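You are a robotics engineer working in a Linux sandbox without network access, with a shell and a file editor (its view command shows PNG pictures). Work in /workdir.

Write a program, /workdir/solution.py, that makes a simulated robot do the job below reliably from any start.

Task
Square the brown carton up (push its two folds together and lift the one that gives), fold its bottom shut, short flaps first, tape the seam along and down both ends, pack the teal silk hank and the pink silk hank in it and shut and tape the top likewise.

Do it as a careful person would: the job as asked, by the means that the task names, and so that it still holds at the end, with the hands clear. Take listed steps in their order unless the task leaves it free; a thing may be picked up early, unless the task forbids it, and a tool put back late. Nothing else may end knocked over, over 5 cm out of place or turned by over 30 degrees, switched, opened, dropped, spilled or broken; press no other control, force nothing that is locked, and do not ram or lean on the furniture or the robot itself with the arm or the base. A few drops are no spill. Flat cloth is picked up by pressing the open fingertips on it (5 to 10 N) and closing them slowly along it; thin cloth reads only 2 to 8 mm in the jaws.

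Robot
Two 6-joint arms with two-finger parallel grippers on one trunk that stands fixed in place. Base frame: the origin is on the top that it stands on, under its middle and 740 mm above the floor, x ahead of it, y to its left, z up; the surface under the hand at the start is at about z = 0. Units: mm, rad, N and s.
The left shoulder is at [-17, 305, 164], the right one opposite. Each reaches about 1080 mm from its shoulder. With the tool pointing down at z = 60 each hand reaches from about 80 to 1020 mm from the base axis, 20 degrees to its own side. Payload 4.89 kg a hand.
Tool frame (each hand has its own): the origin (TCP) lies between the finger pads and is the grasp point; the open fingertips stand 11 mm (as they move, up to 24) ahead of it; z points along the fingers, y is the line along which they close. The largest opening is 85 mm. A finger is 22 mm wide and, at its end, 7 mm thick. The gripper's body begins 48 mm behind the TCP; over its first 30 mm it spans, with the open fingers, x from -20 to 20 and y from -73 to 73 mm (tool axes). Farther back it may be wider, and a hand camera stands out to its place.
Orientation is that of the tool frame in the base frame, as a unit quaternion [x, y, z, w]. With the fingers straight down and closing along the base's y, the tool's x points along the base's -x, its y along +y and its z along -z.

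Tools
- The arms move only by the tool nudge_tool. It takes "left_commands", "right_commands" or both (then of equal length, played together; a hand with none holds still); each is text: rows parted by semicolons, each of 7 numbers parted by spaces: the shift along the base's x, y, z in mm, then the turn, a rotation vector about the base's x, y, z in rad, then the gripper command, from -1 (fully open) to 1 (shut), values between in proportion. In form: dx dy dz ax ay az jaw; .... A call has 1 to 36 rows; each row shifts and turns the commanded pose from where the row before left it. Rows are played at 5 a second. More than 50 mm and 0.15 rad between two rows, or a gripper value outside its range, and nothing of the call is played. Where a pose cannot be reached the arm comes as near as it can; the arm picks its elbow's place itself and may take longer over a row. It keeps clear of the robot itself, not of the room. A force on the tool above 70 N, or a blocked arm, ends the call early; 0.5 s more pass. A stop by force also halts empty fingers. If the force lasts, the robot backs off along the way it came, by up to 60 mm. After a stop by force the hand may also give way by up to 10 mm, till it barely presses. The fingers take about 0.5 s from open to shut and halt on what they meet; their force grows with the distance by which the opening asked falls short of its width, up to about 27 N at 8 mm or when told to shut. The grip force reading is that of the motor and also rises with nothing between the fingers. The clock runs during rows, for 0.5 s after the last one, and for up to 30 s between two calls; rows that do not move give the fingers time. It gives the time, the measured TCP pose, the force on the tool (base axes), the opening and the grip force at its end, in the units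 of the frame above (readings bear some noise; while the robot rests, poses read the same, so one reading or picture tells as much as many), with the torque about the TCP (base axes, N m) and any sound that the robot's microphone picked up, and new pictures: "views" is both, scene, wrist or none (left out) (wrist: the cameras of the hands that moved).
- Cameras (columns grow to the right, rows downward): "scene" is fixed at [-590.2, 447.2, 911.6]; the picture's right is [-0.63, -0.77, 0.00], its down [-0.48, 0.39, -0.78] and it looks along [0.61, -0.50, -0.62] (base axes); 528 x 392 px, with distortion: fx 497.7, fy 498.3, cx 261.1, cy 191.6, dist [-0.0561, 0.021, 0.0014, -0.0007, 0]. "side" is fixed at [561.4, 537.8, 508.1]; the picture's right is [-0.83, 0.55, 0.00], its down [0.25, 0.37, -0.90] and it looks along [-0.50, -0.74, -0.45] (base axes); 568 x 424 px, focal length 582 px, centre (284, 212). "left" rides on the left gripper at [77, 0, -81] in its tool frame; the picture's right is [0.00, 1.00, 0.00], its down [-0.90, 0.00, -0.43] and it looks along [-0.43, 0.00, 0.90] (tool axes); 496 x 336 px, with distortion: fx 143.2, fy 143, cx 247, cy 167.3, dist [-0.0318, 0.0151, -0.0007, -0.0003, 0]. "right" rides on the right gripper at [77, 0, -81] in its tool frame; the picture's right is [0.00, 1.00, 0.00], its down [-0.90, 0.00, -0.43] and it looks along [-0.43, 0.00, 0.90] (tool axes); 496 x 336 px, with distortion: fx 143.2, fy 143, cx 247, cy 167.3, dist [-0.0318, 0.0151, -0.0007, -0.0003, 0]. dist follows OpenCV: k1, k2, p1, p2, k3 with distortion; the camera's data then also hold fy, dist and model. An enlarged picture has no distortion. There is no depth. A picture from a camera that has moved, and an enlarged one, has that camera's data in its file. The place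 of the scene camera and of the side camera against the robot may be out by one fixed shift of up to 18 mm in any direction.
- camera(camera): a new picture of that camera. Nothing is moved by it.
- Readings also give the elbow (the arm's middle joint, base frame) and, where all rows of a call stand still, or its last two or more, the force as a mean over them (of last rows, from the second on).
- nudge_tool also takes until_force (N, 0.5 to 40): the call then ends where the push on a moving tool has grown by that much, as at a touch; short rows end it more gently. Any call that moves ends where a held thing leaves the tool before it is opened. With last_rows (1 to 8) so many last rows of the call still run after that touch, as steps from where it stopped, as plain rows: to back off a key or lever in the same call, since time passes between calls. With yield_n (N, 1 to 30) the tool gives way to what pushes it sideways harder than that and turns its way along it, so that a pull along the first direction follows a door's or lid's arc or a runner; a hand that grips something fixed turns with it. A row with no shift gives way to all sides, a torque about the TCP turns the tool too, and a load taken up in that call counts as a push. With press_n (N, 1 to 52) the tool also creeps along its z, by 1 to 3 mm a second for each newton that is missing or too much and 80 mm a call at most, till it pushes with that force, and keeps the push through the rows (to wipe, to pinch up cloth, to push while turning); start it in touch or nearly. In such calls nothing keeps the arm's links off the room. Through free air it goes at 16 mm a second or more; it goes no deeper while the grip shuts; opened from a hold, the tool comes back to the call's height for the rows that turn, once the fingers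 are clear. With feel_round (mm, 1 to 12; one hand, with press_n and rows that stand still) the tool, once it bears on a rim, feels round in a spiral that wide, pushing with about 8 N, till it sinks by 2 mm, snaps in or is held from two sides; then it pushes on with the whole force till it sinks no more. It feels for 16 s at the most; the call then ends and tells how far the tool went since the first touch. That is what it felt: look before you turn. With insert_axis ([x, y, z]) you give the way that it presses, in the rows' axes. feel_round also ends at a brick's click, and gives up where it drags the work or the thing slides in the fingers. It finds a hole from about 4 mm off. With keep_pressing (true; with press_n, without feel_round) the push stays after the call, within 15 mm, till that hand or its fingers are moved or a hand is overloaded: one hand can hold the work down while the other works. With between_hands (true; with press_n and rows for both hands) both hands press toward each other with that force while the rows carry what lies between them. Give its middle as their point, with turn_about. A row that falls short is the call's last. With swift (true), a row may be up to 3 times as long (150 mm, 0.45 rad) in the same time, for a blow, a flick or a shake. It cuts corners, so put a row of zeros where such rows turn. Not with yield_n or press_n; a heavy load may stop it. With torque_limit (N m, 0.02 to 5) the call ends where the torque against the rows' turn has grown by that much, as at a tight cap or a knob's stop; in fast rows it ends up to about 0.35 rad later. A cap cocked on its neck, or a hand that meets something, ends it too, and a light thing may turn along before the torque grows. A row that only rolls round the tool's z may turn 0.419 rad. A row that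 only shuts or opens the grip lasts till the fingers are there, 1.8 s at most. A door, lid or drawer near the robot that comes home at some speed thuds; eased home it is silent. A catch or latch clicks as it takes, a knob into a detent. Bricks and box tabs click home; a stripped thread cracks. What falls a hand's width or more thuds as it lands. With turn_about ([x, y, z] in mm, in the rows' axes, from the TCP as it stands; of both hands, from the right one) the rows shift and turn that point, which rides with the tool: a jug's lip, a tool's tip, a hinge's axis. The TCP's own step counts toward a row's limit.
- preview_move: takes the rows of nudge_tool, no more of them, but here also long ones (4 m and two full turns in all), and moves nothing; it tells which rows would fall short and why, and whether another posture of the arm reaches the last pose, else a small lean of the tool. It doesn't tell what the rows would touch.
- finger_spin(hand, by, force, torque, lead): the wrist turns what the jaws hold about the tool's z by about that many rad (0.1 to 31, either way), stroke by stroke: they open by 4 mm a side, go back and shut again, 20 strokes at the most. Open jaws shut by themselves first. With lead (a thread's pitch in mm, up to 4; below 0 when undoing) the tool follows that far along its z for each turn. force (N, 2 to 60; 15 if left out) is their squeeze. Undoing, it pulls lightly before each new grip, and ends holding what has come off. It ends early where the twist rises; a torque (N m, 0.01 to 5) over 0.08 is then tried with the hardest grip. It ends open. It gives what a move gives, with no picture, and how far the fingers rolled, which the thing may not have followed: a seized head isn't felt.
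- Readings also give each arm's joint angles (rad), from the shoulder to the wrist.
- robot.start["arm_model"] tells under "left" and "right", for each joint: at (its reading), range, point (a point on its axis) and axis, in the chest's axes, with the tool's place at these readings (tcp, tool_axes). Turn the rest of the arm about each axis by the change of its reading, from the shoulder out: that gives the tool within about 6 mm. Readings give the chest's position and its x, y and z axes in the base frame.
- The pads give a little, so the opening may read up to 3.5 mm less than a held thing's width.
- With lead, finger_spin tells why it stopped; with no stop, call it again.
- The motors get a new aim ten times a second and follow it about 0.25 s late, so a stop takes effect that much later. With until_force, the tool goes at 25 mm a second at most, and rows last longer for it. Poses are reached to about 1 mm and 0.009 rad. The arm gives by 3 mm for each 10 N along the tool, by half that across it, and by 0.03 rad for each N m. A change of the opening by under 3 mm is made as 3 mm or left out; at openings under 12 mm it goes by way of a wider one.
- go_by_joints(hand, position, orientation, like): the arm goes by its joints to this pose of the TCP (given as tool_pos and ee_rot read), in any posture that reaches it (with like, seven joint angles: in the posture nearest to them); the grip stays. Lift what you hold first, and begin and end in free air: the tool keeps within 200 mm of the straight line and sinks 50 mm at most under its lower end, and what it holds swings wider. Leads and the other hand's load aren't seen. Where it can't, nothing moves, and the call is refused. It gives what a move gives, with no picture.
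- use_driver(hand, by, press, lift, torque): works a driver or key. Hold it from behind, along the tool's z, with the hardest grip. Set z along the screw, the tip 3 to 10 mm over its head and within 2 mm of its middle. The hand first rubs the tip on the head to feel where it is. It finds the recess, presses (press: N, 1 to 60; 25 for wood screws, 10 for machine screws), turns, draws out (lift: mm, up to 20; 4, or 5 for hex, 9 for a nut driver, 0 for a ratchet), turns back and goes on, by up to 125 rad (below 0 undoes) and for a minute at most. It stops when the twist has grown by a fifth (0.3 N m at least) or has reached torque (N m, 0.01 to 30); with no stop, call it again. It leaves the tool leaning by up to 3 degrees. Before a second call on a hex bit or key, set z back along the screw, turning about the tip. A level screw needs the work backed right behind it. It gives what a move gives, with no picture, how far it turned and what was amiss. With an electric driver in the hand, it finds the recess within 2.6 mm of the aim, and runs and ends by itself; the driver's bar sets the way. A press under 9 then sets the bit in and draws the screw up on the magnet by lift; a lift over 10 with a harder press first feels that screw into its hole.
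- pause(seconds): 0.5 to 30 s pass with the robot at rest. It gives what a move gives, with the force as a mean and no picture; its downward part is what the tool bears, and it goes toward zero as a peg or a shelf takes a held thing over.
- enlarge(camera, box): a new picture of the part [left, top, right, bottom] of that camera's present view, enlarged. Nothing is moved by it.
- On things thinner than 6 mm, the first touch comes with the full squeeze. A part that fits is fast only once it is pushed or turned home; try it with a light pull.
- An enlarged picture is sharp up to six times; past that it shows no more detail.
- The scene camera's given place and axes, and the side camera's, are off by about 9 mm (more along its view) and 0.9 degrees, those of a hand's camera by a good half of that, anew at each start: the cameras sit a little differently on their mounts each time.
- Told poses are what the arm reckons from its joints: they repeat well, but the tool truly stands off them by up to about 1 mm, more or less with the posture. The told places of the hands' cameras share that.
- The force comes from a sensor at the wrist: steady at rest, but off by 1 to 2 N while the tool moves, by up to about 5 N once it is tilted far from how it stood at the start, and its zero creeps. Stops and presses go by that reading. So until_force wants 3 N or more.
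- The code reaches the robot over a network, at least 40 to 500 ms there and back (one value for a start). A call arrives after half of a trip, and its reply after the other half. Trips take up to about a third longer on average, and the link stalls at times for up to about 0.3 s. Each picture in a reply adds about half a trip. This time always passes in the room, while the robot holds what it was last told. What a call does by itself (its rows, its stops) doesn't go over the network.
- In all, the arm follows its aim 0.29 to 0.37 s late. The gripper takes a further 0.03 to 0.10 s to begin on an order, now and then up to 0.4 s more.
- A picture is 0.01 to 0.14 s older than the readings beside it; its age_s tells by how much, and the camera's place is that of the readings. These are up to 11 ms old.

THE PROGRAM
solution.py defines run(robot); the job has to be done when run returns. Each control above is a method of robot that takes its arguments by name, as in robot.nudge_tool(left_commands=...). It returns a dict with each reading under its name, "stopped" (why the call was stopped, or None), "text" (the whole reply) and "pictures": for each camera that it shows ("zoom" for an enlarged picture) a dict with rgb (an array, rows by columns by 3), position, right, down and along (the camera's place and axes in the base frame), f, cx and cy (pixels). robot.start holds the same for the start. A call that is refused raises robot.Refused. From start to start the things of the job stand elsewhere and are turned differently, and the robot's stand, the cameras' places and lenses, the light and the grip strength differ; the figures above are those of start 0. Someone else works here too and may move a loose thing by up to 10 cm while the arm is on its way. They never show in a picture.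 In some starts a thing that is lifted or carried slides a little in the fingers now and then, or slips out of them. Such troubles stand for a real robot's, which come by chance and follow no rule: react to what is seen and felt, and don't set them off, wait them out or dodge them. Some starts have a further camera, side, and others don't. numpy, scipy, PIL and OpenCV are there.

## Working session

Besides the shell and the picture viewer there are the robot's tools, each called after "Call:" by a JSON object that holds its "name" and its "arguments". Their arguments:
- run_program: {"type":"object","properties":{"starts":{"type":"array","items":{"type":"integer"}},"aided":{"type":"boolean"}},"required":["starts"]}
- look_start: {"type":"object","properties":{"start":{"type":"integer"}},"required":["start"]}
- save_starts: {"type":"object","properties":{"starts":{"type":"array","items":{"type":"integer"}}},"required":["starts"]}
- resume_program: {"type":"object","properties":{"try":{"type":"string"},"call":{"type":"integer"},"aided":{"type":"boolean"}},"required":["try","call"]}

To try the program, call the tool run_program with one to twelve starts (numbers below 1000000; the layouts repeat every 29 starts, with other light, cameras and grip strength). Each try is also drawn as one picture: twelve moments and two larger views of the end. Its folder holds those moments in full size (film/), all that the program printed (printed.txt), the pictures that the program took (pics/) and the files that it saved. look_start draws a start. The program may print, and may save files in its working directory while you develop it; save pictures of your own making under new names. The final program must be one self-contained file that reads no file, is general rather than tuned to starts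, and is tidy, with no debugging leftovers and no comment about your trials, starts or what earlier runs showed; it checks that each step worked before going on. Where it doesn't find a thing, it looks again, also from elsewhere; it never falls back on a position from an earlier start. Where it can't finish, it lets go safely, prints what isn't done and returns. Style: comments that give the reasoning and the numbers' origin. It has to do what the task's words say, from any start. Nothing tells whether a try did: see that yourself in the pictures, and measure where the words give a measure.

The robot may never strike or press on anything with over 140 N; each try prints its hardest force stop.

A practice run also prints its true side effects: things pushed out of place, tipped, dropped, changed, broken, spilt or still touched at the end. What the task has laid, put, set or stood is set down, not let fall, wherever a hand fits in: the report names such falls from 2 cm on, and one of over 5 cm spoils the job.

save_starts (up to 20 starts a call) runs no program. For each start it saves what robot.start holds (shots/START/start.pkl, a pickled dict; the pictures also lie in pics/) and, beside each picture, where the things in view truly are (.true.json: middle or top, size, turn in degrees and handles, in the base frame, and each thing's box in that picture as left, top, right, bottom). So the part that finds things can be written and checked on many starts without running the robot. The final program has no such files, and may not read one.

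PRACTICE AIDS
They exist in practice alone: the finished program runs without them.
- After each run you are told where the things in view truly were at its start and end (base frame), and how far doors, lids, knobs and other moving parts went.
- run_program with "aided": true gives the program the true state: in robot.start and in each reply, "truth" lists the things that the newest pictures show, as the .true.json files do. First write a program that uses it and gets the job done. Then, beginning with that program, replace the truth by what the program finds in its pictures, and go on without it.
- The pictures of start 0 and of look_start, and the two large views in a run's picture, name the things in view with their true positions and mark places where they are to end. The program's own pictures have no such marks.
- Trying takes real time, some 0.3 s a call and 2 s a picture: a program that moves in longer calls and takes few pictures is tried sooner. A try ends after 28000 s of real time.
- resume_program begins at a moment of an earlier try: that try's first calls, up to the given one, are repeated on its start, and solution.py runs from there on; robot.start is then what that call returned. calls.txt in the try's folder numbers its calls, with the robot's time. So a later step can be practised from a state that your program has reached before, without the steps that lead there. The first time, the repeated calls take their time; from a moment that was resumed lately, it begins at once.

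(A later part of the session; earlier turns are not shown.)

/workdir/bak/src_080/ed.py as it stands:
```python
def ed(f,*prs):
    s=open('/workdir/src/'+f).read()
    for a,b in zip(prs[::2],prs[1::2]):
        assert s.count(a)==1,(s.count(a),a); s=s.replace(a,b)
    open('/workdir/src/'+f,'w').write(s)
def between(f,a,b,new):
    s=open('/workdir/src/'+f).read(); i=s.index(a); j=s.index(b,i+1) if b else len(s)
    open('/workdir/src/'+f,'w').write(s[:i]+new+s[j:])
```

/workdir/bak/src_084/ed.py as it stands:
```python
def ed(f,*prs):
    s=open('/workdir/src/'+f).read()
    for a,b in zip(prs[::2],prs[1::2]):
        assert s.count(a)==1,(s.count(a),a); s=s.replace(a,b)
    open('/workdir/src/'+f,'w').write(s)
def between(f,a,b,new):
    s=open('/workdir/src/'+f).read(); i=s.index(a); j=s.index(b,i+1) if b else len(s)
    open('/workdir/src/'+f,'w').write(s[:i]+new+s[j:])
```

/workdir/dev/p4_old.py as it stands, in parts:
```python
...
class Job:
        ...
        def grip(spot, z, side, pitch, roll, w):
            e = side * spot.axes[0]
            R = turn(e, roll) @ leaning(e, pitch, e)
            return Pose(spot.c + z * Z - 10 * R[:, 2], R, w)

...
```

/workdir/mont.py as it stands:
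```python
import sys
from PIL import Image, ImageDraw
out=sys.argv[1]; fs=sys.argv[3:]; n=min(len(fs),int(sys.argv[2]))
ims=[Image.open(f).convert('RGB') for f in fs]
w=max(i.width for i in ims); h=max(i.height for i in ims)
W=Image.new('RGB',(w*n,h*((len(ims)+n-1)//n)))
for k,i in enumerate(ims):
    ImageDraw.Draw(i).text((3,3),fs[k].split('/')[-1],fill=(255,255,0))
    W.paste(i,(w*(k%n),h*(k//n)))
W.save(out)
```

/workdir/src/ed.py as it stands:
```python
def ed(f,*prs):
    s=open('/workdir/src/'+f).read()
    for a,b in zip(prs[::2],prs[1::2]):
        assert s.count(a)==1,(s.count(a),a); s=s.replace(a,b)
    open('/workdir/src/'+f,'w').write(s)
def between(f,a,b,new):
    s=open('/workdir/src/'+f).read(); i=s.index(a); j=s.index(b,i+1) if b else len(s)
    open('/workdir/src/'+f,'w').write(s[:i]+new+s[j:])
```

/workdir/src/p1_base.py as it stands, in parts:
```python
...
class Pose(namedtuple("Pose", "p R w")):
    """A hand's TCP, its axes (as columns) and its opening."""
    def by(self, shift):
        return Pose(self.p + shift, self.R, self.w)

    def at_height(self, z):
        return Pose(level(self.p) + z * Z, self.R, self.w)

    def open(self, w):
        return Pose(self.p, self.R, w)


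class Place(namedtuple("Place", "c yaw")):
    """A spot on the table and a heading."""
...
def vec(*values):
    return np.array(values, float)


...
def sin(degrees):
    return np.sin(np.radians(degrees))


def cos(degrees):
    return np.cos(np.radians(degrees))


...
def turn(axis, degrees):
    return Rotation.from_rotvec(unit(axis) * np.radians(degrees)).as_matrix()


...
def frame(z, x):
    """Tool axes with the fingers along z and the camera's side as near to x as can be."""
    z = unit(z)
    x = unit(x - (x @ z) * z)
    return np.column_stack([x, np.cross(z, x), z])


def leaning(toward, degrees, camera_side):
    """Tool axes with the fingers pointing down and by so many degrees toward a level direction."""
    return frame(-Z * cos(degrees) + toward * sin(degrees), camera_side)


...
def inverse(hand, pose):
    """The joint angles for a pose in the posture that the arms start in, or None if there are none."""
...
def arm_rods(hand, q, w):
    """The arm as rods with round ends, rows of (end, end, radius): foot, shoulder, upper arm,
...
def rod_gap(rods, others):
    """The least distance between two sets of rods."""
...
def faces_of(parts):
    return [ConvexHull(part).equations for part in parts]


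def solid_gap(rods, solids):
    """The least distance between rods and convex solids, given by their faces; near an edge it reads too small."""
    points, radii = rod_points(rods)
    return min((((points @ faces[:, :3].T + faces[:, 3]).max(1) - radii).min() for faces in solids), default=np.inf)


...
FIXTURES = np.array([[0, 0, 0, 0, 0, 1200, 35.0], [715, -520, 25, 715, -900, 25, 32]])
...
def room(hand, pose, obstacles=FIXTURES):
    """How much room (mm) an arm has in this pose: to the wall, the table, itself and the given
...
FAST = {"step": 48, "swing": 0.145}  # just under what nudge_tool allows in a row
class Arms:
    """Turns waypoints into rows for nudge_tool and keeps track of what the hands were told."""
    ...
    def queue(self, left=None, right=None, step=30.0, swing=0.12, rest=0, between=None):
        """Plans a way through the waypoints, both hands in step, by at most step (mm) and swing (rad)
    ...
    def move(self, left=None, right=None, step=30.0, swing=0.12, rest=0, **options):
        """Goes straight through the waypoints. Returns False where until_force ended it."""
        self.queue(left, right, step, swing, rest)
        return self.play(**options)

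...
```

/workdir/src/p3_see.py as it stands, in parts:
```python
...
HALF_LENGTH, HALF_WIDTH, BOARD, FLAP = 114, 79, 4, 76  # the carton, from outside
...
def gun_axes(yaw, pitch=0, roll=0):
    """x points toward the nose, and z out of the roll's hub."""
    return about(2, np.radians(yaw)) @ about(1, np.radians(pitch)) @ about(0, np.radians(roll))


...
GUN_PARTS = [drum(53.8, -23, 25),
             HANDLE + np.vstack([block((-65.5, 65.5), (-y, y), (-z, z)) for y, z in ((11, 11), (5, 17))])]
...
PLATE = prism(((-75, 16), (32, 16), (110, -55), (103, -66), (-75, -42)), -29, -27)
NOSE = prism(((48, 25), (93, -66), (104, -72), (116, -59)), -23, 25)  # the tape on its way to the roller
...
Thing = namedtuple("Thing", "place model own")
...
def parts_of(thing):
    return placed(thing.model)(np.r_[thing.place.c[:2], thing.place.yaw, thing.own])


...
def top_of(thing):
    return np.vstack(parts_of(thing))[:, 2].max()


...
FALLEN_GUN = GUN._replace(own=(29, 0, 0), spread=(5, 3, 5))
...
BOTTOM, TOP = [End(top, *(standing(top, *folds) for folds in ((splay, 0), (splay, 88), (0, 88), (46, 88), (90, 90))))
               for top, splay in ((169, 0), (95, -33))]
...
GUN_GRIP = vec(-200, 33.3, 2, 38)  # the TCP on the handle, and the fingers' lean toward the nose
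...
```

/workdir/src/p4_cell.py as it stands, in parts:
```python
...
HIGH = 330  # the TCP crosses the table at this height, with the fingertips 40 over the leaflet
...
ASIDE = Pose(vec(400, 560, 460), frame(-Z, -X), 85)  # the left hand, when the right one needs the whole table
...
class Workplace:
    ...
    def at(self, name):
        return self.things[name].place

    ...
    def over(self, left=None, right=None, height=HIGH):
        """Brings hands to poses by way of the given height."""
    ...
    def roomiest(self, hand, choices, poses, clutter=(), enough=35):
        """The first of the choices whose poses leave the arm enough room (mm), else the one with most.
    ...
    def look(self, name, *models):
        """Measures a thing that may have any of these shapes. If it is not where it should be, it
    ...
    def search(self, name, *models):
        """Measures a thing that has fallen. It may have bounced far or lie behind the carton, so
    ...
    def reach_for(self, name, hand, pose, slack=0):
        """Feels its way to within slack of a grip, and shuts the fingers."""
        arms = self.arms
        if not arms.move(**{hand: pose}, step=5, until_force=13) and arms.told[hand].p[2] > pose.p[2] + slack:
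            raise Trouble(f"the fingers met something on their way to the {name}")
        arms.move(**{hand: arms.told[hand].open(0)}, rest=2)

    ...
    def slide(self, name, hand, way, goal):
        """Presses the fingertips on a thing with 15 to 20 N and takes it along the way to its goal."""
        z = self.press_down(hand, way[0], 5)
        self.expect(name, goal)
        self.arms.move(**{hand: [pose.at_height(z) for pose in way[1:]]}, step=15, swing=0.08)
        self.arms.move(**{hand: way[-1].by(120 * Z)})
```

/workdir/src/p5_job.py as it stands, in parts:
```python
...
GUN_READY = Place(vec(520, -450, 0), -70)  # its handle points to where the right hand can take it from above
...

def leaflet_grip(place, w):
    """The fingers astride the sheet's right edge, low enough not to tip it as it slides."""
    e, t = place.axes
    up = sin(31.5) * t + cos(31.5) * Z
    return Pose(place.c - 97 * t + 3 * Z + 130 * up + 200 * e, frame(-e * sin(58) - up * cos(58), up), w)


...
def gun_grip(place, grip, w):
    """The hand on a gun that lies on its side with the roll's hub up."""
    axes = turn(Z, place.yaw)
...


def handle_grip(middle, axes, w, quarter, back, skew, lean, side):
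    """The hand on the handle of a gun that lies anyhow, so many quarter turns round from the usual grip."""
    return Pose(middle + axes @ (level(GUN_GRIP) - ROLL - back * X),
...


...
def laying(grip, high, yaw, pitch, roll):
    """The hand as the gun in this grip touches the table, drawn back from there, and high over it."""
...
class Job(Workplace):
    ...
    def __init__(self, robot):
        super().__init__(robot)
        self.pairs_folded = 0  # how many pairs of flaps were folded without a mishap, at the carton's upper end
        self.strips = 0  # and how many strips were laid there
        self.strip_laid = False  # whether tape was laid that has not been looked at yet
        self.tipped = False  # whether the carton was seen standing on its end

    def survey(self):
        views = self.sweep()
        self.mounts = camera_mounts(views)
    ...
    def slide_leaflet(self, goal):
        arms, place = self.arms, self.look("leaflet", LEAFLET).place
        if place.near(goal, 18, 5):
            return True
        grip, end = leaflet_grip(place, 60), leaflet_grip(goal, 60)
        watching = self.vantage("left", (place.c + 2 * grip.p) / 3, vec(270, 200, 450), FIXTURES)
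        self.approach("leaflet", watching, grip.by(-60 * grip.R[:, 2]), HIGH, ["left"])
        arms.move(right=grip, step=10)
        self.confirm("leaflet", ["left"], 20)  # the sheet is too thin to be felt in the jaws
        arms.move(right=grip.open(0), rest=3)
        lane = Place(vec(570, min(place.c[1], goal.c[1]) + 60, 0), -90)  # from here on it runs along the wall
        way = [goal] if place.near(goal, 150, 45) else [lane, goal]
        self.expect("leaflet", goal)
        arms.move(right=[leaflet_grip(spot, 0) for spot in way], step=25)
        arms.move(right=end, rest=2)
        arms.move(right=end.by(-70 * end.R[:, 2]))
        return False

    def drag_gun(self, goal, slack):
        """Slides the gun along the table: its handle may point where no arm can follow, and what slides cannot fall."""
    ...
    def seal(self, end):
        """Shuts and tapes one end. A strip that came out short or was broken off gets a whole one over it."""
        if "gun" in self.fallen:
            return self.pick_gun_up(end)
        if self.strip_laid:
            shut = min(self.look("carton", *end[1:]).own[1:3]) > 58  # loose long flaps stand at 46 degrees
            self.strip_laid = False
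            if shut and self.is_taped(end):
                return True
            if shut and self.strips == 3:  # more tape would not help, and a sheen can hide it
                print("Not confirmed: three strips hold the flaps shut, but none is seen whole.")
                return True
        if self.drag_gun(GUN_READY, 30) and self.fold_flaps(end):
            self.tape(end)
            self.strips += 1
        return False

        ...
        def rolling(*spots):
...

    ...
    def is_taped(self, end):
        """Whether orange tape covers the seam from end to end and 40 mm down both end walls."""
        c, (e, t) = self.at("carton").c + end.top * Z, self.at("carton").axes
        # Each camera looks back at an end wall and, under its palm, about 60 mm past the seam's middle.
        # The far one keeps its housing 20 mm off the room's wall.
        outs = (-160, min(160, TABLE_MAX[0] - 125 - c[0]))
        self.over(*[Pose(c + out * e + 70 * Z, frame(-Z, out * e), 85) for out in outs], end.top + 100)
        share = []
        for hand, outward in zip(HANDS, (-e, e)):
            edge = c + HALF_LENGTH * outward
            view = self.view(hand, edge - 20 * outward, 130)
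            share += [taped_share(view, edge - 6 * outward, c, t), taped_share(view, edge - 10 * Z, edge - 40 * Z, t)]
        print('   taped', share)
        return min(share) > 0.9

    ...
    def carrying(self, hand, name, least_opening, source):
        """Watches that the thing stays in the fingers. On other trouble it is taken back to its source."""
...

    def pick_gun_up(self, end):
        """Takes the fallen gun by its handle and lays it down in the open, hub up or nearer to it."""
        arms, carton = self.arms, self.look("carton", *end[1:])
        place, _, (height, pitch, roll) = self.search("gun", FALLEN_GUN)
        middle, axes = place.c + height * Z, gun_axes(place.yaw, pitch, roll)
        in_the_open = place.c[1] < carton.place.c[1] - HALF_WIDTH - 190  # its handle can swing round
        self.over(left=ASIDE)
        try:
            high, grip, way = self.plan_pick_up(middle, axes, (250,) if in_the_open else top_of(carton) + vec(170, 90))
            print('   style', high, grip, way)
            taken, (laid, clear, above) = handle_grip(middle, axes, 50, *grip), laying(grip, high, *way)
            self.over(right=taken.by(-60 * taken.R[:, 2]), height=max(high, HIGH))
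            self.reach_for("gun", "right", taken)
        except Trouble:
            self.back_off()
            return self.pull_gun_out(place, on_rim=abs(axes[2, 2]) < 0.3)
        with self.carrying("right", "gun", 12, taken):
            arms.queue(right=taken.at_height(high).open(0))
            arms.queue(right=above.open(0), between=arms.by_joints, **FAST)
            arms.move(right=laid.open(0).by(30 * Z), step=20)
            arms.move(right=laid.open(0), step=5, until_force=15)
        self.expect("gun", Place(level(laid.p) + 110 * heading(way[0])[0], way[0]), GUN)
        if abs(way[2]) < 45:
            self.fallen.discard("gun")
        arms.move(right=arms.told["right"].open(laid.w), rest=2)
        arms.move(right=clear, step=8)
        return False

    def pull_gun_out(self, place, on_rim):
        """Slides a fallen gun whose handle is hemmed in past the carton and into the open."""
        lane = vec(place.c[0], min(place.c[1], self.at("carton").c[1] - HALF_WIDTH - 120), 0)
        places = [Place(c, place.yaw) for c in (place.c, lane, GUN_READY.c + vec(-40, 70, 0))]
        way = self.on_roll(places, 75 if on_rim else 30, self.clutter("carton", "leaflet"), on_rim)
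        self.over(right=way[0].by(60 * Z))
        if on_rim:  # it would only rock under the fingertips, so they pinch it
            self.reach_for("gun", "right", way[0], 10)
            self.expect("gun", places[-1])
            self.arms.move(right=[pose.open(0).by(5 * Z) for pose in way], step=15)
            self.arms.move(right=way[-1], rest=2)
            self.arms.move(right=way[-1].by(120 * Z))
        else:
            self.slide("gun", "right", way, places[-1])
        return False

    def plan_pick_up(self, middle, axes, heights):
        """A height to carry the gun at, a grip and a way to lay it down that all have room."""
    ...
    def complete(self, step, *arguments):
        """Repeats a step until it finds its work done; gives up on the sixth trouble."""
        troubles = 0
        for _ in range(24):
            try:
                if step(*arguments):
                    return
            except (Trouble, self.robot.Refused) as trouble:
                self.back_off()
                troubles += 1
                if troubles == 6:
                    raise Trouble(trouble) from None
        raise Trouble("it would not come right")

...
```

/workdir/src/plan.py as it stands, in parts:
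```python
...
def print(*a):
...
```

View /tmp/m.png

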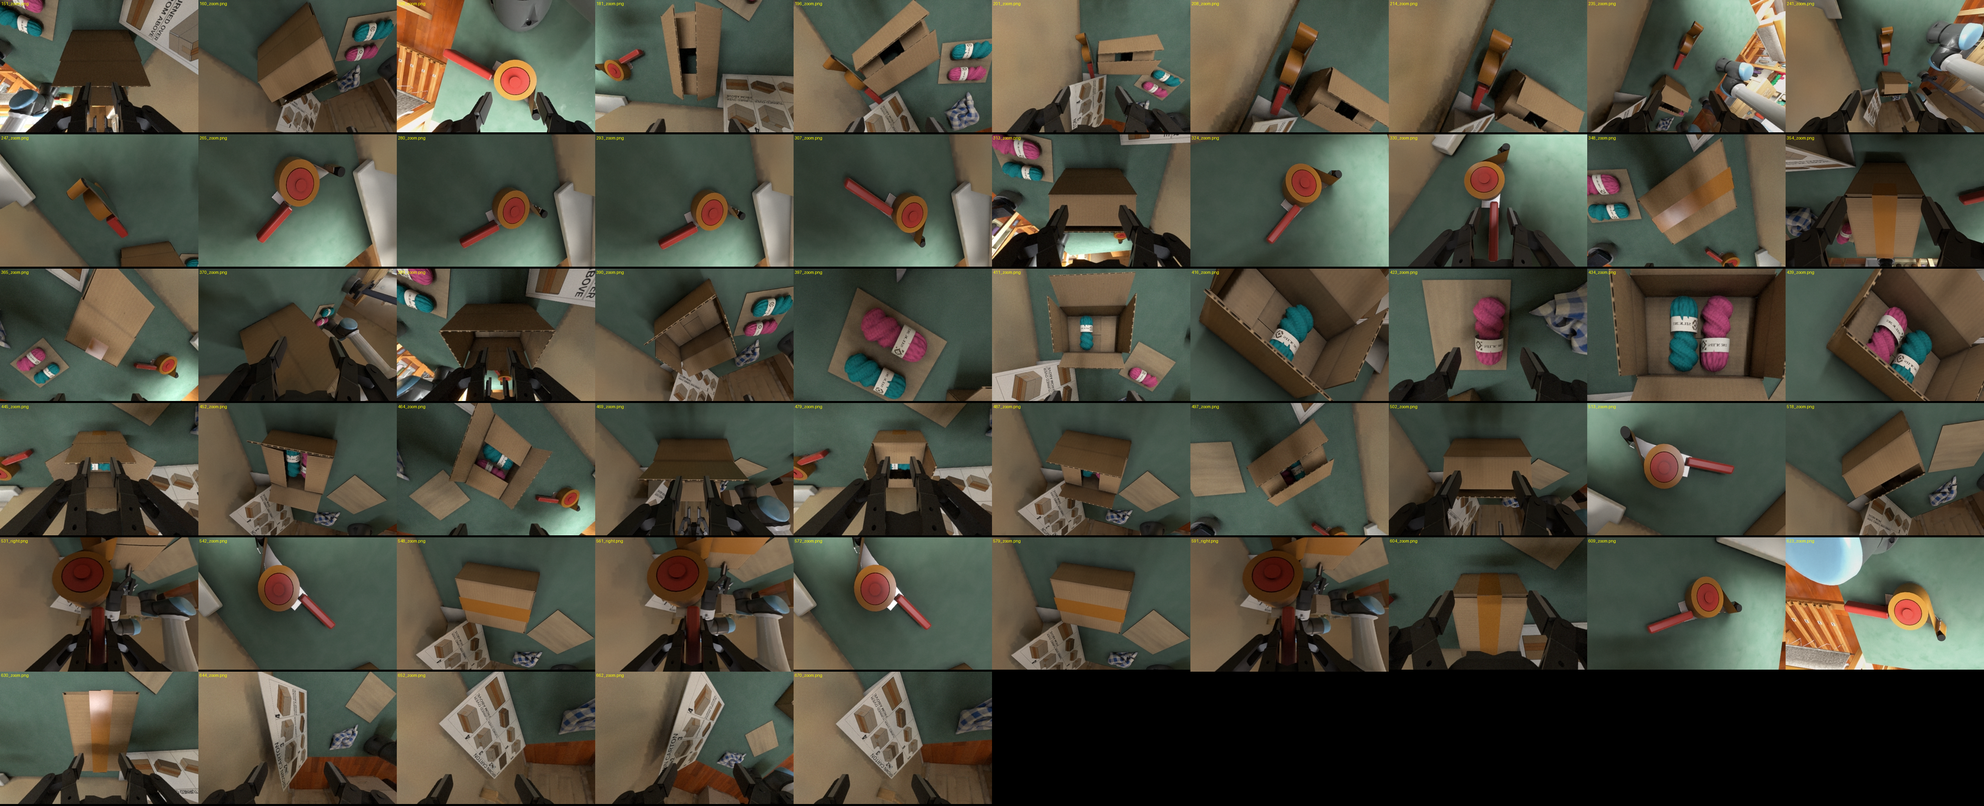

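```bash
cd /workdir/runs; grep -B1 -H 'TROUBLE.*Dropped' 0[4-9]*/log.txt | grep -v 'TROUBLE\|^--' | sed 's/log.txt-//; s/attempt:[0-9]*\///' | cut -c1-170; cd 089_start2012/pics; ls *.png | awk -F_ '$1>520 && $1<606' | tr '\n' ' '; grep -n '^FAST' /workdir/src/p*.py
```

```text
061_start2/#206 462.8 seal:1344/tape:1376 r[-3.6 -0.5 -2. ] w0 row 10 (right hand): LEFTed
061_start2/#301 697.8 seal:1344/tape:1376 r[-5.5  0.1 -1.5] w0 row 12 (right hand): LEFTed
063_start2/#181 398.7 seal:1453/tape:1508 l[ 0.1 -0.8  0.9] w85 r[-4.3 -1.2 -2.7] w45  heard: rip, rip, rip
063_start2/#236 513.1 seal:1453/tape:1519 r[-5.2 -0.6 -1.1] w45  heard: rip, snap
064_start2/#178 390.7 seal:1471/tape:1516 r[-5.1 -0.9 -1.5] w45  heard: thud
064_start2/#207 455.4 seal:1467/pick_gun_up:1642 r[ 3.6 -3.5  2.4] w0 row 14 (right hand): LEFTed heard: thud
064_start2/#270 589.1 seal:1471/tape:1516 r[-3.5  0.7 -1.6] w0 row 9 (right hand): LEFTed 
064_start2/#349 751.9 seal:1471/tape:1526 r[-4.9  0.  -2.3] w45  heard: thud
065_start2/#178 389.6 seal:1516/tape:1561 r[-2.7 -0.3 -1.3] w0 row 9 (right hand): LEFTed 
065_start2/#253 550.5 seal:1516/tape:1561 r[-3.3  0.1 -2.1] w45 
065_start2/#351 758.4 seal:1516/tape:1575 r[-7.1 -1.5 -2.3] w45  heard: rip, rip
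068_start4/-- 1 # 258
068_start4/-- 2 # 290
068_start4/-- 3 # 322
068_start4/-- 4 # 353
069_start4/-- 1 # 258
069_start4/-- 2 # 289
069_start4/-- 3 # 320
069_start4/-- 4 # 351
069_start4/-- 5 # 382
069_start4/-- 6 # 452
069_start4/-- 7 # 482
069_start4/-- 8 # 512
069_start4/-- 9 # 570
069_start4/-- 10 # 600
070_start4/-- 1 # 258
070_start4/-- 2 # 289
070_start4/-- 3 # 320
070_start4/-- 4 # 389
073_start2/#178 388.6 seal:1572/tape:1617 r[-3.9  0.2 -1.7] w0 row 10 (right hand): LEFTed
073_start2/#239 526.7 seal:1572/tape:1631 r[-7.8 -1.1 -2.6] w45  heard: rip, rip
073_start2/#303 675.6 seal:1572/tape:1627 r[-4.6 -0.5 -1.6] w45  heard: rip, snap, thud
082_start1004/#297 634.4 seal:1633/tape:1679 r[-0.2 -1.5 -0.4] w0 row 14 (right hand): LEFTed
082_start1011/#260 627.4 pack:1735/lay_hank:1758 l[-0.7  0.4  1.6] w0 
082_start1018/#167 354.9 seal:1633/tape:1703 r[-0.1  1.7  2.5] w0 row 34 (right hand): LEFTed heard: rip, snap
082_start1020/#168 369.0 seal:1633/tape:1703 r[-4.5 -1.9 -2.1] w0 row 21 (right hand): LEFTed heard: rip, snap, thud
084_start1024/#161 360.3 seal:1633/tape:1679 r[-1.3 -1.1 -3.6] w0 row 13 (right hand): LEFTed
085_start1024/#856 1965.4 seal:1628/pick_gun_up:1808 r[-1.3  0.  -2.8] w0 
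086_start1024/#220 493.0 seal:1629/pick_gun_up:1816 r[-0.8 -0.4 -1.6] w0 row 23 (right hand): LEFTed heard: thud
086_start1024/#390 907.9 seal:1636/tape:1682 r[-1.8 -0.7 -4.3] w0 row 13 (right hand): LEFTed
090_start2009/#168 340.2 seal:1640/tape:1711 r[ 0.2 -0.5 -1. ] w0 row 33 (right hand): LEFTed heard: rip, snap
521_zoom.png 526_right.png 531_right.png 539_zoom.png 540_zoom.png 542_zoom.png 545_zoom.png 547_zoom.png 548_zoom.png 551_zoom.png 557_right.png 561_right.png 569_zoom.png 570_zoom.png 572_zoom.png 575_zoom.png 578_zoom.png 579_zoom.png 582_zoom.png 587_right.png 591_right.png 599_zoom.png 600_zoom.png 604_zoom.png 605_zoom.png /workdir/src/p1_base.py:247:FAST = {"step": 48, "swing": 0.145}  # just under what nudge_tool allows in a row
```

```bash
cd /workdir/src; cat p?_*.py > /tmp/sol.py; cat > /tmp/gg.py <<'E'
exec(open('/tmp/sol.py').read())
np.set_printoptions(suppress=True,precision=0)
for top in (169,):
  box=Place(vec(464,4,0),2); c,(e,t)=box.c,box.axes; grip=GUN_GRIP
  def roller(s, z, tilt):
    nose, back = e * sin(tilt) - Z * cos(tilt), Z * sin(tilt) + e * cos(tilt)
    axes = np.column_stack([nose, back, np.cross(nose, back)])
    return Pose(c - s * e + (top + z) * Z + axes @ grip[:3], axes @ leaning(X, grip[3], X), 0)
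  def show(a):
    hold=handle_grip(0*X,np.eye(3),0,0,0,0,38,1)
    for i,row in enumerate(a.rows):
        p=row['right']; P=p.p+(np.vstack([*GUN_PARTS,PLATE,NOSE])-hold.p)@hold.R@p.R.T
        q=inverse('right',p); r=arm_rods('right',q,22); G=np.c_[P,P,0*P[:,0]]
        print(i+1,p.p,P.min(0),P.max(0),'arm',round(rod_gap(G,r[:7])),'sill',round(rod_gap(G,FIXTURES)),np.degrees(q))
  a=Arms.__new__(Arms); lying=gun_grip(GUN_READY,grip,0); a.told={'right':lying}; a.rows=[]
  a.queue(right=[lying.by(45 * Z).open(0), roller(-150, 130 - top, 5).by(-120 * t)], **FAST); a.queue(right=roller(-138, -57, 5), **FAST); show(a)
  a.told={'right':roller(121,-11,54)}; a.rows=[]; s=121; rolling=lambda *S:[roller(*x) for x in S]
  a.queue(right=rolling((s, -11, 54), (s, -57, 54)), step=7)
  a.queue(right=roller(s + 1.5, -57, 36), swing=0.07, rest=1); print(len(a.rows))
  a.queue(right=rolling((136, -57, 36), (136, 30, 25)), **FAST)
  a.queue(right=[roller(60, 40, 20).by(-100 * t), lying.by(60 * Z)], **FAST); print(len(a.rows))
E
python3 /tmp/gg.py; cd /workdir/runs/089_start2012/pics; python3 /workdir/mont.py /tmp/m.png 3 539_zoom.png 540_zoom.png 548_zoom.png 570_zoom.png 600_zoom.png 605_zoom.png
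```

```text
1 [ 463. -369.   76.] [ 421. -579.   47.] [ 574. -278.  101.] arm 139 sill 124 [   9.    9.  138.  156.  127. -104.]
2 [ 478. -345.   99.] [ 437. -558.   41.] [ 588. -253.  129.] arm 140 sill 124 [   8.    5.  133.  146.  119. -103.]
3 [ 494. -322.  123.] [ 455. -532.   36.] [ 603. -231.  165.] arm 140 sill 130 [   7.    2.  128.  138.  111. -102.]
4 [ 510. -299.  146.] [ 472. -502.   33.] [ 617. -210.  200.] arm 140 sill 142 [   5.    1.  123.  131.  103. -101.]
5 [ 525. -275.  169.] [ 489. -468.   32.] [ 630. -190.  234.] arm 140 sill 148 [   4.    1.  118.  125.   94. -101.]
6 [ 541. -252.  192.] [ 507. -429.   34.] [ 644. -172.  266.] arm 140 sill 153 [   2.    1.  114.  120.   86. -101.]
7 [ 556. -229.  216.] [ 525. -387.   39.] [ 657. -156.  297.] arm 140 sill 169 [   1.    2.  109.  116.   78. -100.]
8 [ 572. -205.  239.] [ 543. -342.   46.] [ 670. -142.  326.] arm 140 sill 196 [  -0.    4.  105.  112.   70. -100.]
9 [ 587. -182.  262.] [ 561. -294.   58.] [ 683. -129.  354.] arm 140 sill 232 [ -1.   5. 102. 109.  62. -99.]
10 [ 603. -159.  286.] [ 579. -243.   74.] [ 696. -117.  380.] arm 140 sill 274 [ -2.   7.  99. 107.  54. -99.]
11 [ 618. -135.  309.] [ 593. -191.   94.] [ 709. -106.  404.] arm 140 sill 321 [ -2.   9.  96. 105.  46. -98.]
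12 [ 634. -112.  332.] [ 605. -138.  118.] [722. -81. 426.] arm 140 sill 373 [ -2.  12.  93. 105.  38. -96.]
13 [629. -72. 326.] [599. -98. 112.] [717. -41. 420.] arm 140 sill 411 [  2.  13.  94. 112.  38. -90.]
14 [623. -32. 320.] [594. -58. 106.] [712.  -2. 414.] arm 141 sill 449 [  6.  14.  94. 119.  39. -83.]
15 [618.   7. 314.] [588. -19. 100.] [706.  38. 408.] arm 141 sill 487 [ 10.  16.  94. 125.  39. -77.]
14
32
```

View /tmp/m.png

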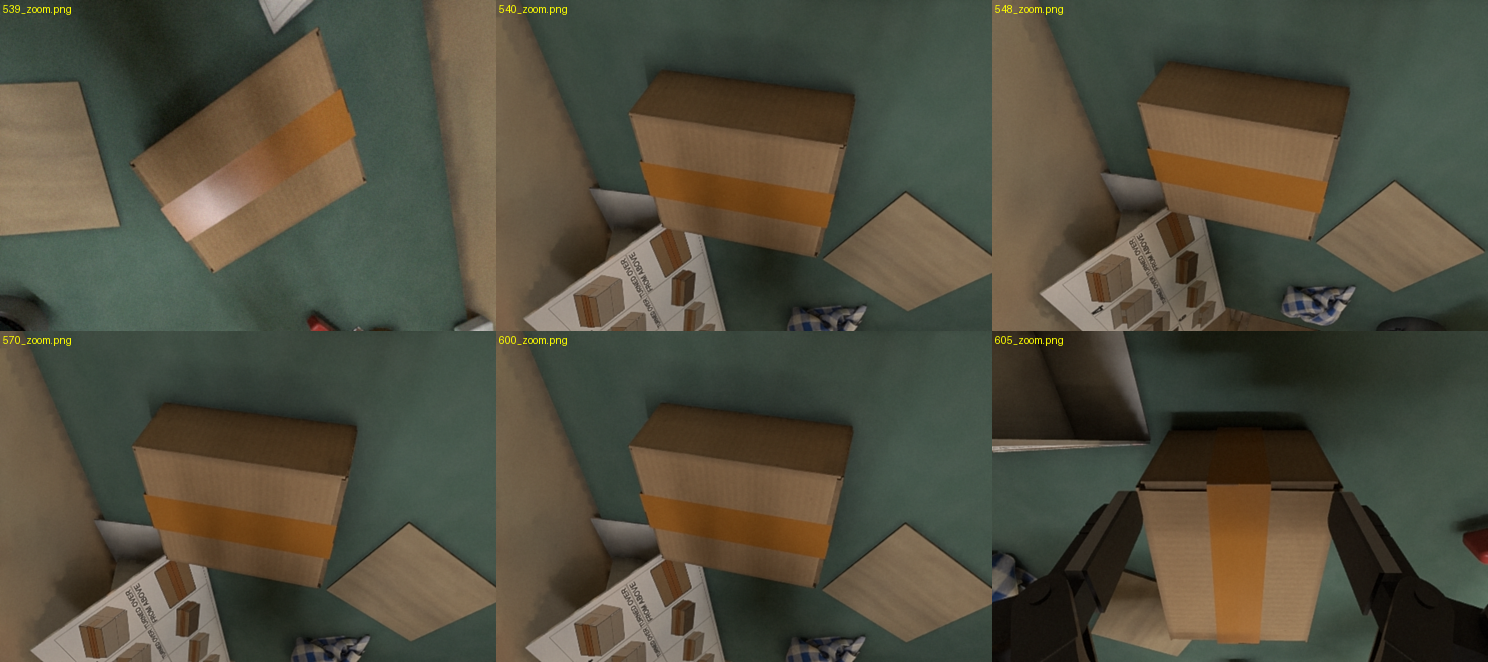

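```bash
cd /workdir/src; cat > /tmp/e1.py <<'E'
exec(open('ed.py').read())
s=open('p5_job.py').read()
a=s.index('        if "gun" in self.fallen:\n            return self.pick_gun_up'); b=s.index('        if self.drag_gun(GUN_READY, 30)')
s=s[:a]+'''        if "gun" in self.fallen:
            return self.recover_gun(end)
        if self.strip_laid:
            taped, self.strip_laid = self.is_taped(end), False
            if taped:
                return True
            if self.strips == 3:  # more tape would not help, and a sheen can hide it
                print("Not confirmed: three strips were laid on one seam, but none is seen whole.")
                return True
'''+s[b:]
s=s.replace('''        c, (e, t) = self.at("carton").c + end.top * Z, self.at("carton").axes
        # Each camera''','''        place = self.look("carton", *end[1:]).place
        c, (e, t) = place.c + end.top * Z, place.axes
        # Each camera''')
a=s.index('    def pick_gun_up'); b=s.index('        with self.carrying("right", "gun", 12, taken)')
s=s[:a]+'''    def recover_gun(self, end):
        """Takes turns at lifting a fallen gun and sliding it out. Between carton and wall, sliding comes first."""
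        carton = self.look("carton", *end[1:])
        place, _, (height, pitch, roll) = self.search("gun", FALLEN_GUN)
        axes, (beyond, aside, _) = gun_axes(place.yaw, pitch, roll), place.c - carton.place.c
        in_the_open = aside < -HALF_WIDTH - 190  # its handle can swing round
        self.gun_slid = beyond > HALF_LENGTH and not in_the_open if self.gun_slid is None else not self.gun_slid
        self.over(left=ASIDE)
        if self.gun_slid:
            self.slide_gun_out(place, on_rim=abs(axes[2, 2]) < 0.3)
        else:
            self.pick_gun_up(place.c + height * Z, axes, (250,) if in_the_open else top_of(carton) + vec(170, 90))
        return False

    def pick_gun_up(self, middle, axes, heights):
        """Takes the fallen gun by its handle and lays it down in the open, hub up or nearer to it."""
        arms, (high, grip, way) = self.arms, self.plan_pick_up(middle, axes, heights)
        print('   style', high, grip, way)
        taken, (laid, clear, above) = handle_grip(middle, axes, 50, *grip), laying(grip, high, *way)
        self.over(right=taken.by(-60 * taken.R[:, 2]), height=max(high, HIGH))
        self.reach_for("gun", "right", taken)
        self.gun_slid = None
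'''+s[b:]
s=s.replace('''        arms.move(right=clear, step=8)
        return False
''','''        arms.move(right=clear, step=8)
''').replace('def pull_gun_out','def slide_gun_out').replace('''            self.slide("gun", "right", way, places[-1])
        return False
''','''            self.slide("gun", "right", way, places[-1])
''').replace('''standing on its end

    def survey''','''standing on its end
        self.gun_slid = None  # whether the last try at a fallen gun was to slide it; None before the first

    def survey''').replace('gives up on the sixth trouble','gives up on the tenth trouble').replace('troubles == 6','troubles == 10').replace('for _ in range(24):','for _ in range(30):')
open('p5_job.py','w').write(s)
E
python3 /tmp/e1.py; cat p?_*.py > /tmp/sol.py; cat > /tmp/lf.py <<'E'
exec(open('/tmp/sol.py').read())
def lg(place,w,a,tilt=0):
    e, t = place.axes
    up = sin(31.5) * t + cos(31.5) * Z
    return Pose(place.c - 97 * t + 3 * Z + 130 * up + 200 * e, frame(-e * sin(a) - up * cos(a), up), w)
box=faces_of(parts_of(Thing(Place(vec(260,-140,0),0),TOP.shut,TOP.shut.own)))
for P in ((620,325,-90),(638,323,-86),(645,358,-87),(645,340,-80),(630,340,-100),(570,-140,-90),(503,-190,-106),(468,-302,-84),(497,-226,-76),(454,-209,-96),(459,-284,-100),(400,-250,-95),(560,-300,-80)):
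    p=Place(vec(*P[:2],0),P[2]); out=[]
    for a in (50,58,66,74,82):
        g=lg(p,60,a); r=g.by(-60*g.R[:,2]); ps=(g,r,r.at_height(HIGH))
        m=min(room('right',x) for x in ps)
        out.append('%d: %d/%d'%(a,max(m,-99),min(solid_gap(arm_rods('right',inverse('right',x),60)[2:],box) for x in ps) if m>-99 else -99))
    print(P,out)
E
python3 /tmp/lf.py; sed -n '/^def room/,/^FAST/p' p1_base.py
```

```text
(620, 325, -90) ['50: 2/53', '58: 21/52', '66: 16/52', '74: -2/49', '82: -99/-99']
(638, 323, -86) ['50: -46/50', '58: -28/50', '66: -9/50', '74: -3/47', '82: -23/43']
(645, 358, -87) ['50: -45/52', '58: -27/51', '66: -8/49', '74: -3/47', '82: -99/-99']
(645, 340, -80) ['50: -98/47', '58: -84/46', '66: -67/47', '74: -48/47', '82: -27/46']
(630, 340, -100) ['50: 55/57', '58: 39/56', '66: 26/53', '74: -99/-99', '82: -15/45']
(570, -140, -90) ['50: 52/25', '58: 70/27', '66: 69/30', '74: 68/32', '82: 66/34']
(503, -190, -106) ['50: 71/46', '58: 70/51', '66: 70/57', '74: 69/62', '82: 68/67']
(468, -302, -84) ['50: 76/47', '58: 75/51', '66: 74/55', '74: 73/58', '82: 73/62']
(497, -226, -76) ['50: 20/30', '58: 32/32', '66: 47/35', '74: 64/38', '82: 71/41']
(454, -209, -96) ['50: 74/47', '58: 73/52', '66: 72/58', '74: 71/63', '82: 70/68']
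(459, -284, -100) ['50: 75/62', '58: 74/68', '66: 73/74', '74: 72/80', '82: 71/85']
(400, -250, -95) ['50: 76/62', '58: 75/68', '66: 74/75', '74: 73/81', '82: 73/87']
(560, -300, -80) ['50: -13/36', '58: 0/39', '66: 17/41', '74: 36/44', '82: 57/46']
def room(hand, pose, obstacles=FIXTURES):
    """How much room (mm) an arm has in this pose: to the wall, the table, itself and the given
    rods. Nearness to a joint's end or to the stretched wrist counts as lack of room too."""
    q = inverse(hand, pose)
    if q is None:
        return -1000.0
    rods = arm_rods(hand, q, pose.w)
    return min(230 * joint_room(q), 170 * (q[4] - 0.26),
               wall_gap(rods), (rods[1:9][:, [2, 5]].min(1) - rods[1:9, 6]).min(),
               rod_gap(rods[5:], rods[:3]), rod_gap(rods[7:], rods[4:5]), rod_gap(rods[2:], obstacles))


FAST = {"step": 48, "swing": 0.145}  # just under what nudge_tool allows in a row
```

```bash
cd /workdir/src; cat > /tmp/e1.py <<'E'
exec(open('ed.py').read())
ed('p5_job.py','''def leaflet_grip(place, w):
''','''def leaflet_grip(place, w, skew=0, back=0):
''','''    return Pose(place.c - 97 * t + 3 * Z + 130 * up + 200 * e, frame(-e * sin(58) - up * cos(58), up), w)
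''','''    R = turn(Z, skew) @ frame(-e * sin(58) - up * cos(58), up)
    return Pose(place.c - 97 * t + 3 * Z + 130 * up + 200 * e - back * R[:, 2], R, w)
''','''        grip, end = leaflet_grip(place, 60), leaflet_grip(goal, 60)
''','''        # Near the wall the hand comes in askew, and the pads turn the leaflet as they shut.
        skew = self.roomiest("right", (0, -4, -8, -12, -16, 4, 8),
                             lambda skew: [leaflet_grip(place, 60, skew, back) for back in (0, 60)], enough=12)
        grip = leaflet_grip(place, 60, skew)
''','''watching, grip.by(-60 * grip.R[:, 2]), HIGH''','''watching, leaflet_grip(place, 60, skew, 60), HIGH''',
'''        arms.move(right=end, rest=2)
        arms.move(right=end.by(-70 * end.R[:, 2]))
''','''        arms.move(right=leaflet_grip(goal, 60), rest=2)
        arms.move(right=leaflet_grip(goal, 60, back=70))
''')
E
python3 /tmp/e1.py; cd /workdir/runs; sed -n '560,590p' 089_start2012/calls.txt | awk '{printf "%s:%s ", $1, substr($4,1,1)}'; echo; sed -n '150,172p' 089_start2012/calls.txt | awk '{printf "%s:%s:%s ", $1,$2, substr($4,1,1)}'; echo; sed -n '/^10:slide/,/^11:/p' 090_start2012/log.txt | cut -c1-70; python3 - <<'E'
s=eval(open('/workdir/runs/090_start2012/state_362.txt').read()); print(s[:2])
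E
```

```text
560:n 561:n 562:n 563:n 564:n 565:n 566:e 567:n 568:e 569:n 570:n 571:e 572:e 573:n 574:n 575:e 576:n 577:n 578:n 579:n 580:n 581:n 582:n 583:e 584:n 585:n 586:e 587:n 588:e 589:n 590:e 
150:315.9:n 151:316.0:e 152:316.3:e 153:327.5:n 154:328.7:n 155:331.1:n 156:331.3:e 157:334.7:n 158:338.3:n 159:339.9:n 160:343.7:n 161:345.1:n 162:346.5:n 163:350.2:n 164:350.4:e 165:350.7:e 166:356.2:n 167:356.4:e 168:358.9:n 169:359.1:e 170:361.5:n 171:361.6:e 172:364.2:n 
10:slide_carton_aside#344
#345 751.2 attempt:1906/slide_carton_aside:1404 l[-0.2 -0.2  1.3] w85 
#346 752.4 attempt:1906/slide_carton_aside:1404 l[ 0.  -0.3  1.1] w85 
  look#348  TOP.shut [462, 6, 1, 89, 74, 82, 89, 89] err[0.3, 0.5, -0.
#349 758.3 attempt:1906/slide_carton_aside:1409 l[ 0.4 -0.3  1.2] w64 
#350 759.5 attempt:1906/slide_carton_aside:1409 l[ 0.  -0.3  1.3] w64 
  near#351  TOP.shut [463, 7, 1, 90, 65, 79, 89, 89] err[1.8, 0.6, -0.
#352 761.3 attempt:1906/slide_carton_aside:1410 l[ 0.  -0.3  0.8] w64 
#353 763.8 attempt:1906/slide_carton_aside:1410 l[0.  0.  1.8] w64 row
#354 765.0 attempt:1906/slide_carton_aside:1410 l[-0.8 -0.8 11.2] w65 
#355 771.0 attempt:1906/slide_carton_aside:1410 l[ 5.9 -0.2 12.2] w65 
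#356 772.2 attempt:1906/slide_carton_aside:1410 l[ 0.2 -0.6  0.7] w64 
#357 773.8 attempt:1906/slide_carton_aside:1410 l[0.1 0.1 0.5] w64 r[ 
#358 776.0 attempt:1906/slide_carton_aside:1404 l[-0.2 -0.6  1.1] w85 
#360 779.0 attempt:1906/slide_carton_aside:1404 l[0.4 0.2 0.6] w85 r[1
#361 780.2 attempt:1906/slide_carton_aside:1404 l[0.1 0.9 1.1] w85 r[ 
  look#362  TOP.shut [202, -110, 1, 90, 76, 76, 90, 90] err[1.8, 0.5, 
11:slide_leaflet#362
(11, 362)
```

```bash
cd /workdir/src && ls -la && cat mk fin && wc -l p*.py
```

```text
total 220
drwxr-xr-x  2 agent agent  4096 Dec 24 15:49 .
drwxr-xr-x 10 agent agent  4096 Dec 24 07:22 ..
-rw-r--r--  1 agent agent  1377 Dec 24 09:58 cast.py
-rw-r--r--  1 agent agent  5416 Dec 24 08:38 dev.py
-rw-r--r--  1 agent agent  4839 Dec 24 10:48 dev2.py
-rwxr-xr-x  1 agent agent   117 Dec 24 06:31 dr
-rwxr-xr-x  1 agent agent   235 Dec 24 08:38 drall
-rw-r--r--  1 agent agent  2752 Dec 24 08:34 drop.py
-rw-r--r--  1 agent agent  1919 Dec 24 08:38 dry.py
-rw-r--r--  1 agent agent     0 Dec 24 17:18 e.py
-rw-r--r--  1 agent agent   361 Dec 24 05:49 ed.py
-rw-r--r--  1 agent agent   422 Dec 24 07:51 fg.py
-rwxr-xr-x  1 agent agent   140 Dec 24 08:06 fin
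-rw-r--r--  1 agent agent  1246 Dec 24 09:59 hist.py
-rw-r--r--  1 agent agent  1029 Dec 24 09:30 hp.py
-rwxr-xr-x  1 agent agent   254 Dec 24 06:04 mk
-rw-r--r--  1 agent agent  4114 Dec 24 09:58 off.py
-rw-r--r--  1 agent agent   340 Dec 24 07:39 offs.py
-rw-r--r--  1 agent agent 15420 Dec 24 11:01 p1_base.py
-rw-r--r--  1 agent agent  5202 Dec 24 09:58 p2_cam.py
-rw-r--r--  1 agent agent 24755 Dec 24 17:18 p3_see.py
-rw-r--r--  1 agent agent 13307 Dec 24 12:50 p4_cell.py
-rw-r--r--  1 agent agent 38612 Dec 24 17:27 p5_job.py
-rw-r--r--  1 agent agent   838 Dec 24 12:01 pk.py
-rw-r--r--  1 agent agent  1257 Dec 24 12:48 plan.py
-rw-r--r--  1 agent agent  1112 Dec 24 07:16 replay.py
-rwxr-xr-x  1 agent agent   247 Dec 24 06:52 show
-rw-r--r--  1 agent agent   797 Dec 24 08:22 sv.py
-rw-r--r--  1 agent agent   937 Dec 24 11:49 tb.py
-rw-r--r--  1 agent agent  1088 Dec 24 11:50 tb2.py
-rw-r--r--  1 agent agent   694 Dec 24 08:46 vw.py
#!/bin/bash
# ./mk [run state]
cd /workdir/src; cat p?_*.py dev.py dev2.py > ../solution.py
[ -n "$1" ] && echo "STATE=$(cat $(ls -d ../runs/$1* | head -1)/state_$2.txt)" >> ../solution.py
cat e.py >> ../solution.py; python3 -m py_compile ../solution.py
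#!/bin/bash
cd /workdir/src; cat p?_*.py | grep -v "print('  " > ../solution.py; python3 -m py_compile ../solution.py; wc -l ../solution.py
  381 p1_base.py
  103 p2_cam.py
  486 p3_see.py
  254 p4_cell.py
  723 p5_job.py
   11 pk.py
   18 plan.py
 1976 total
```

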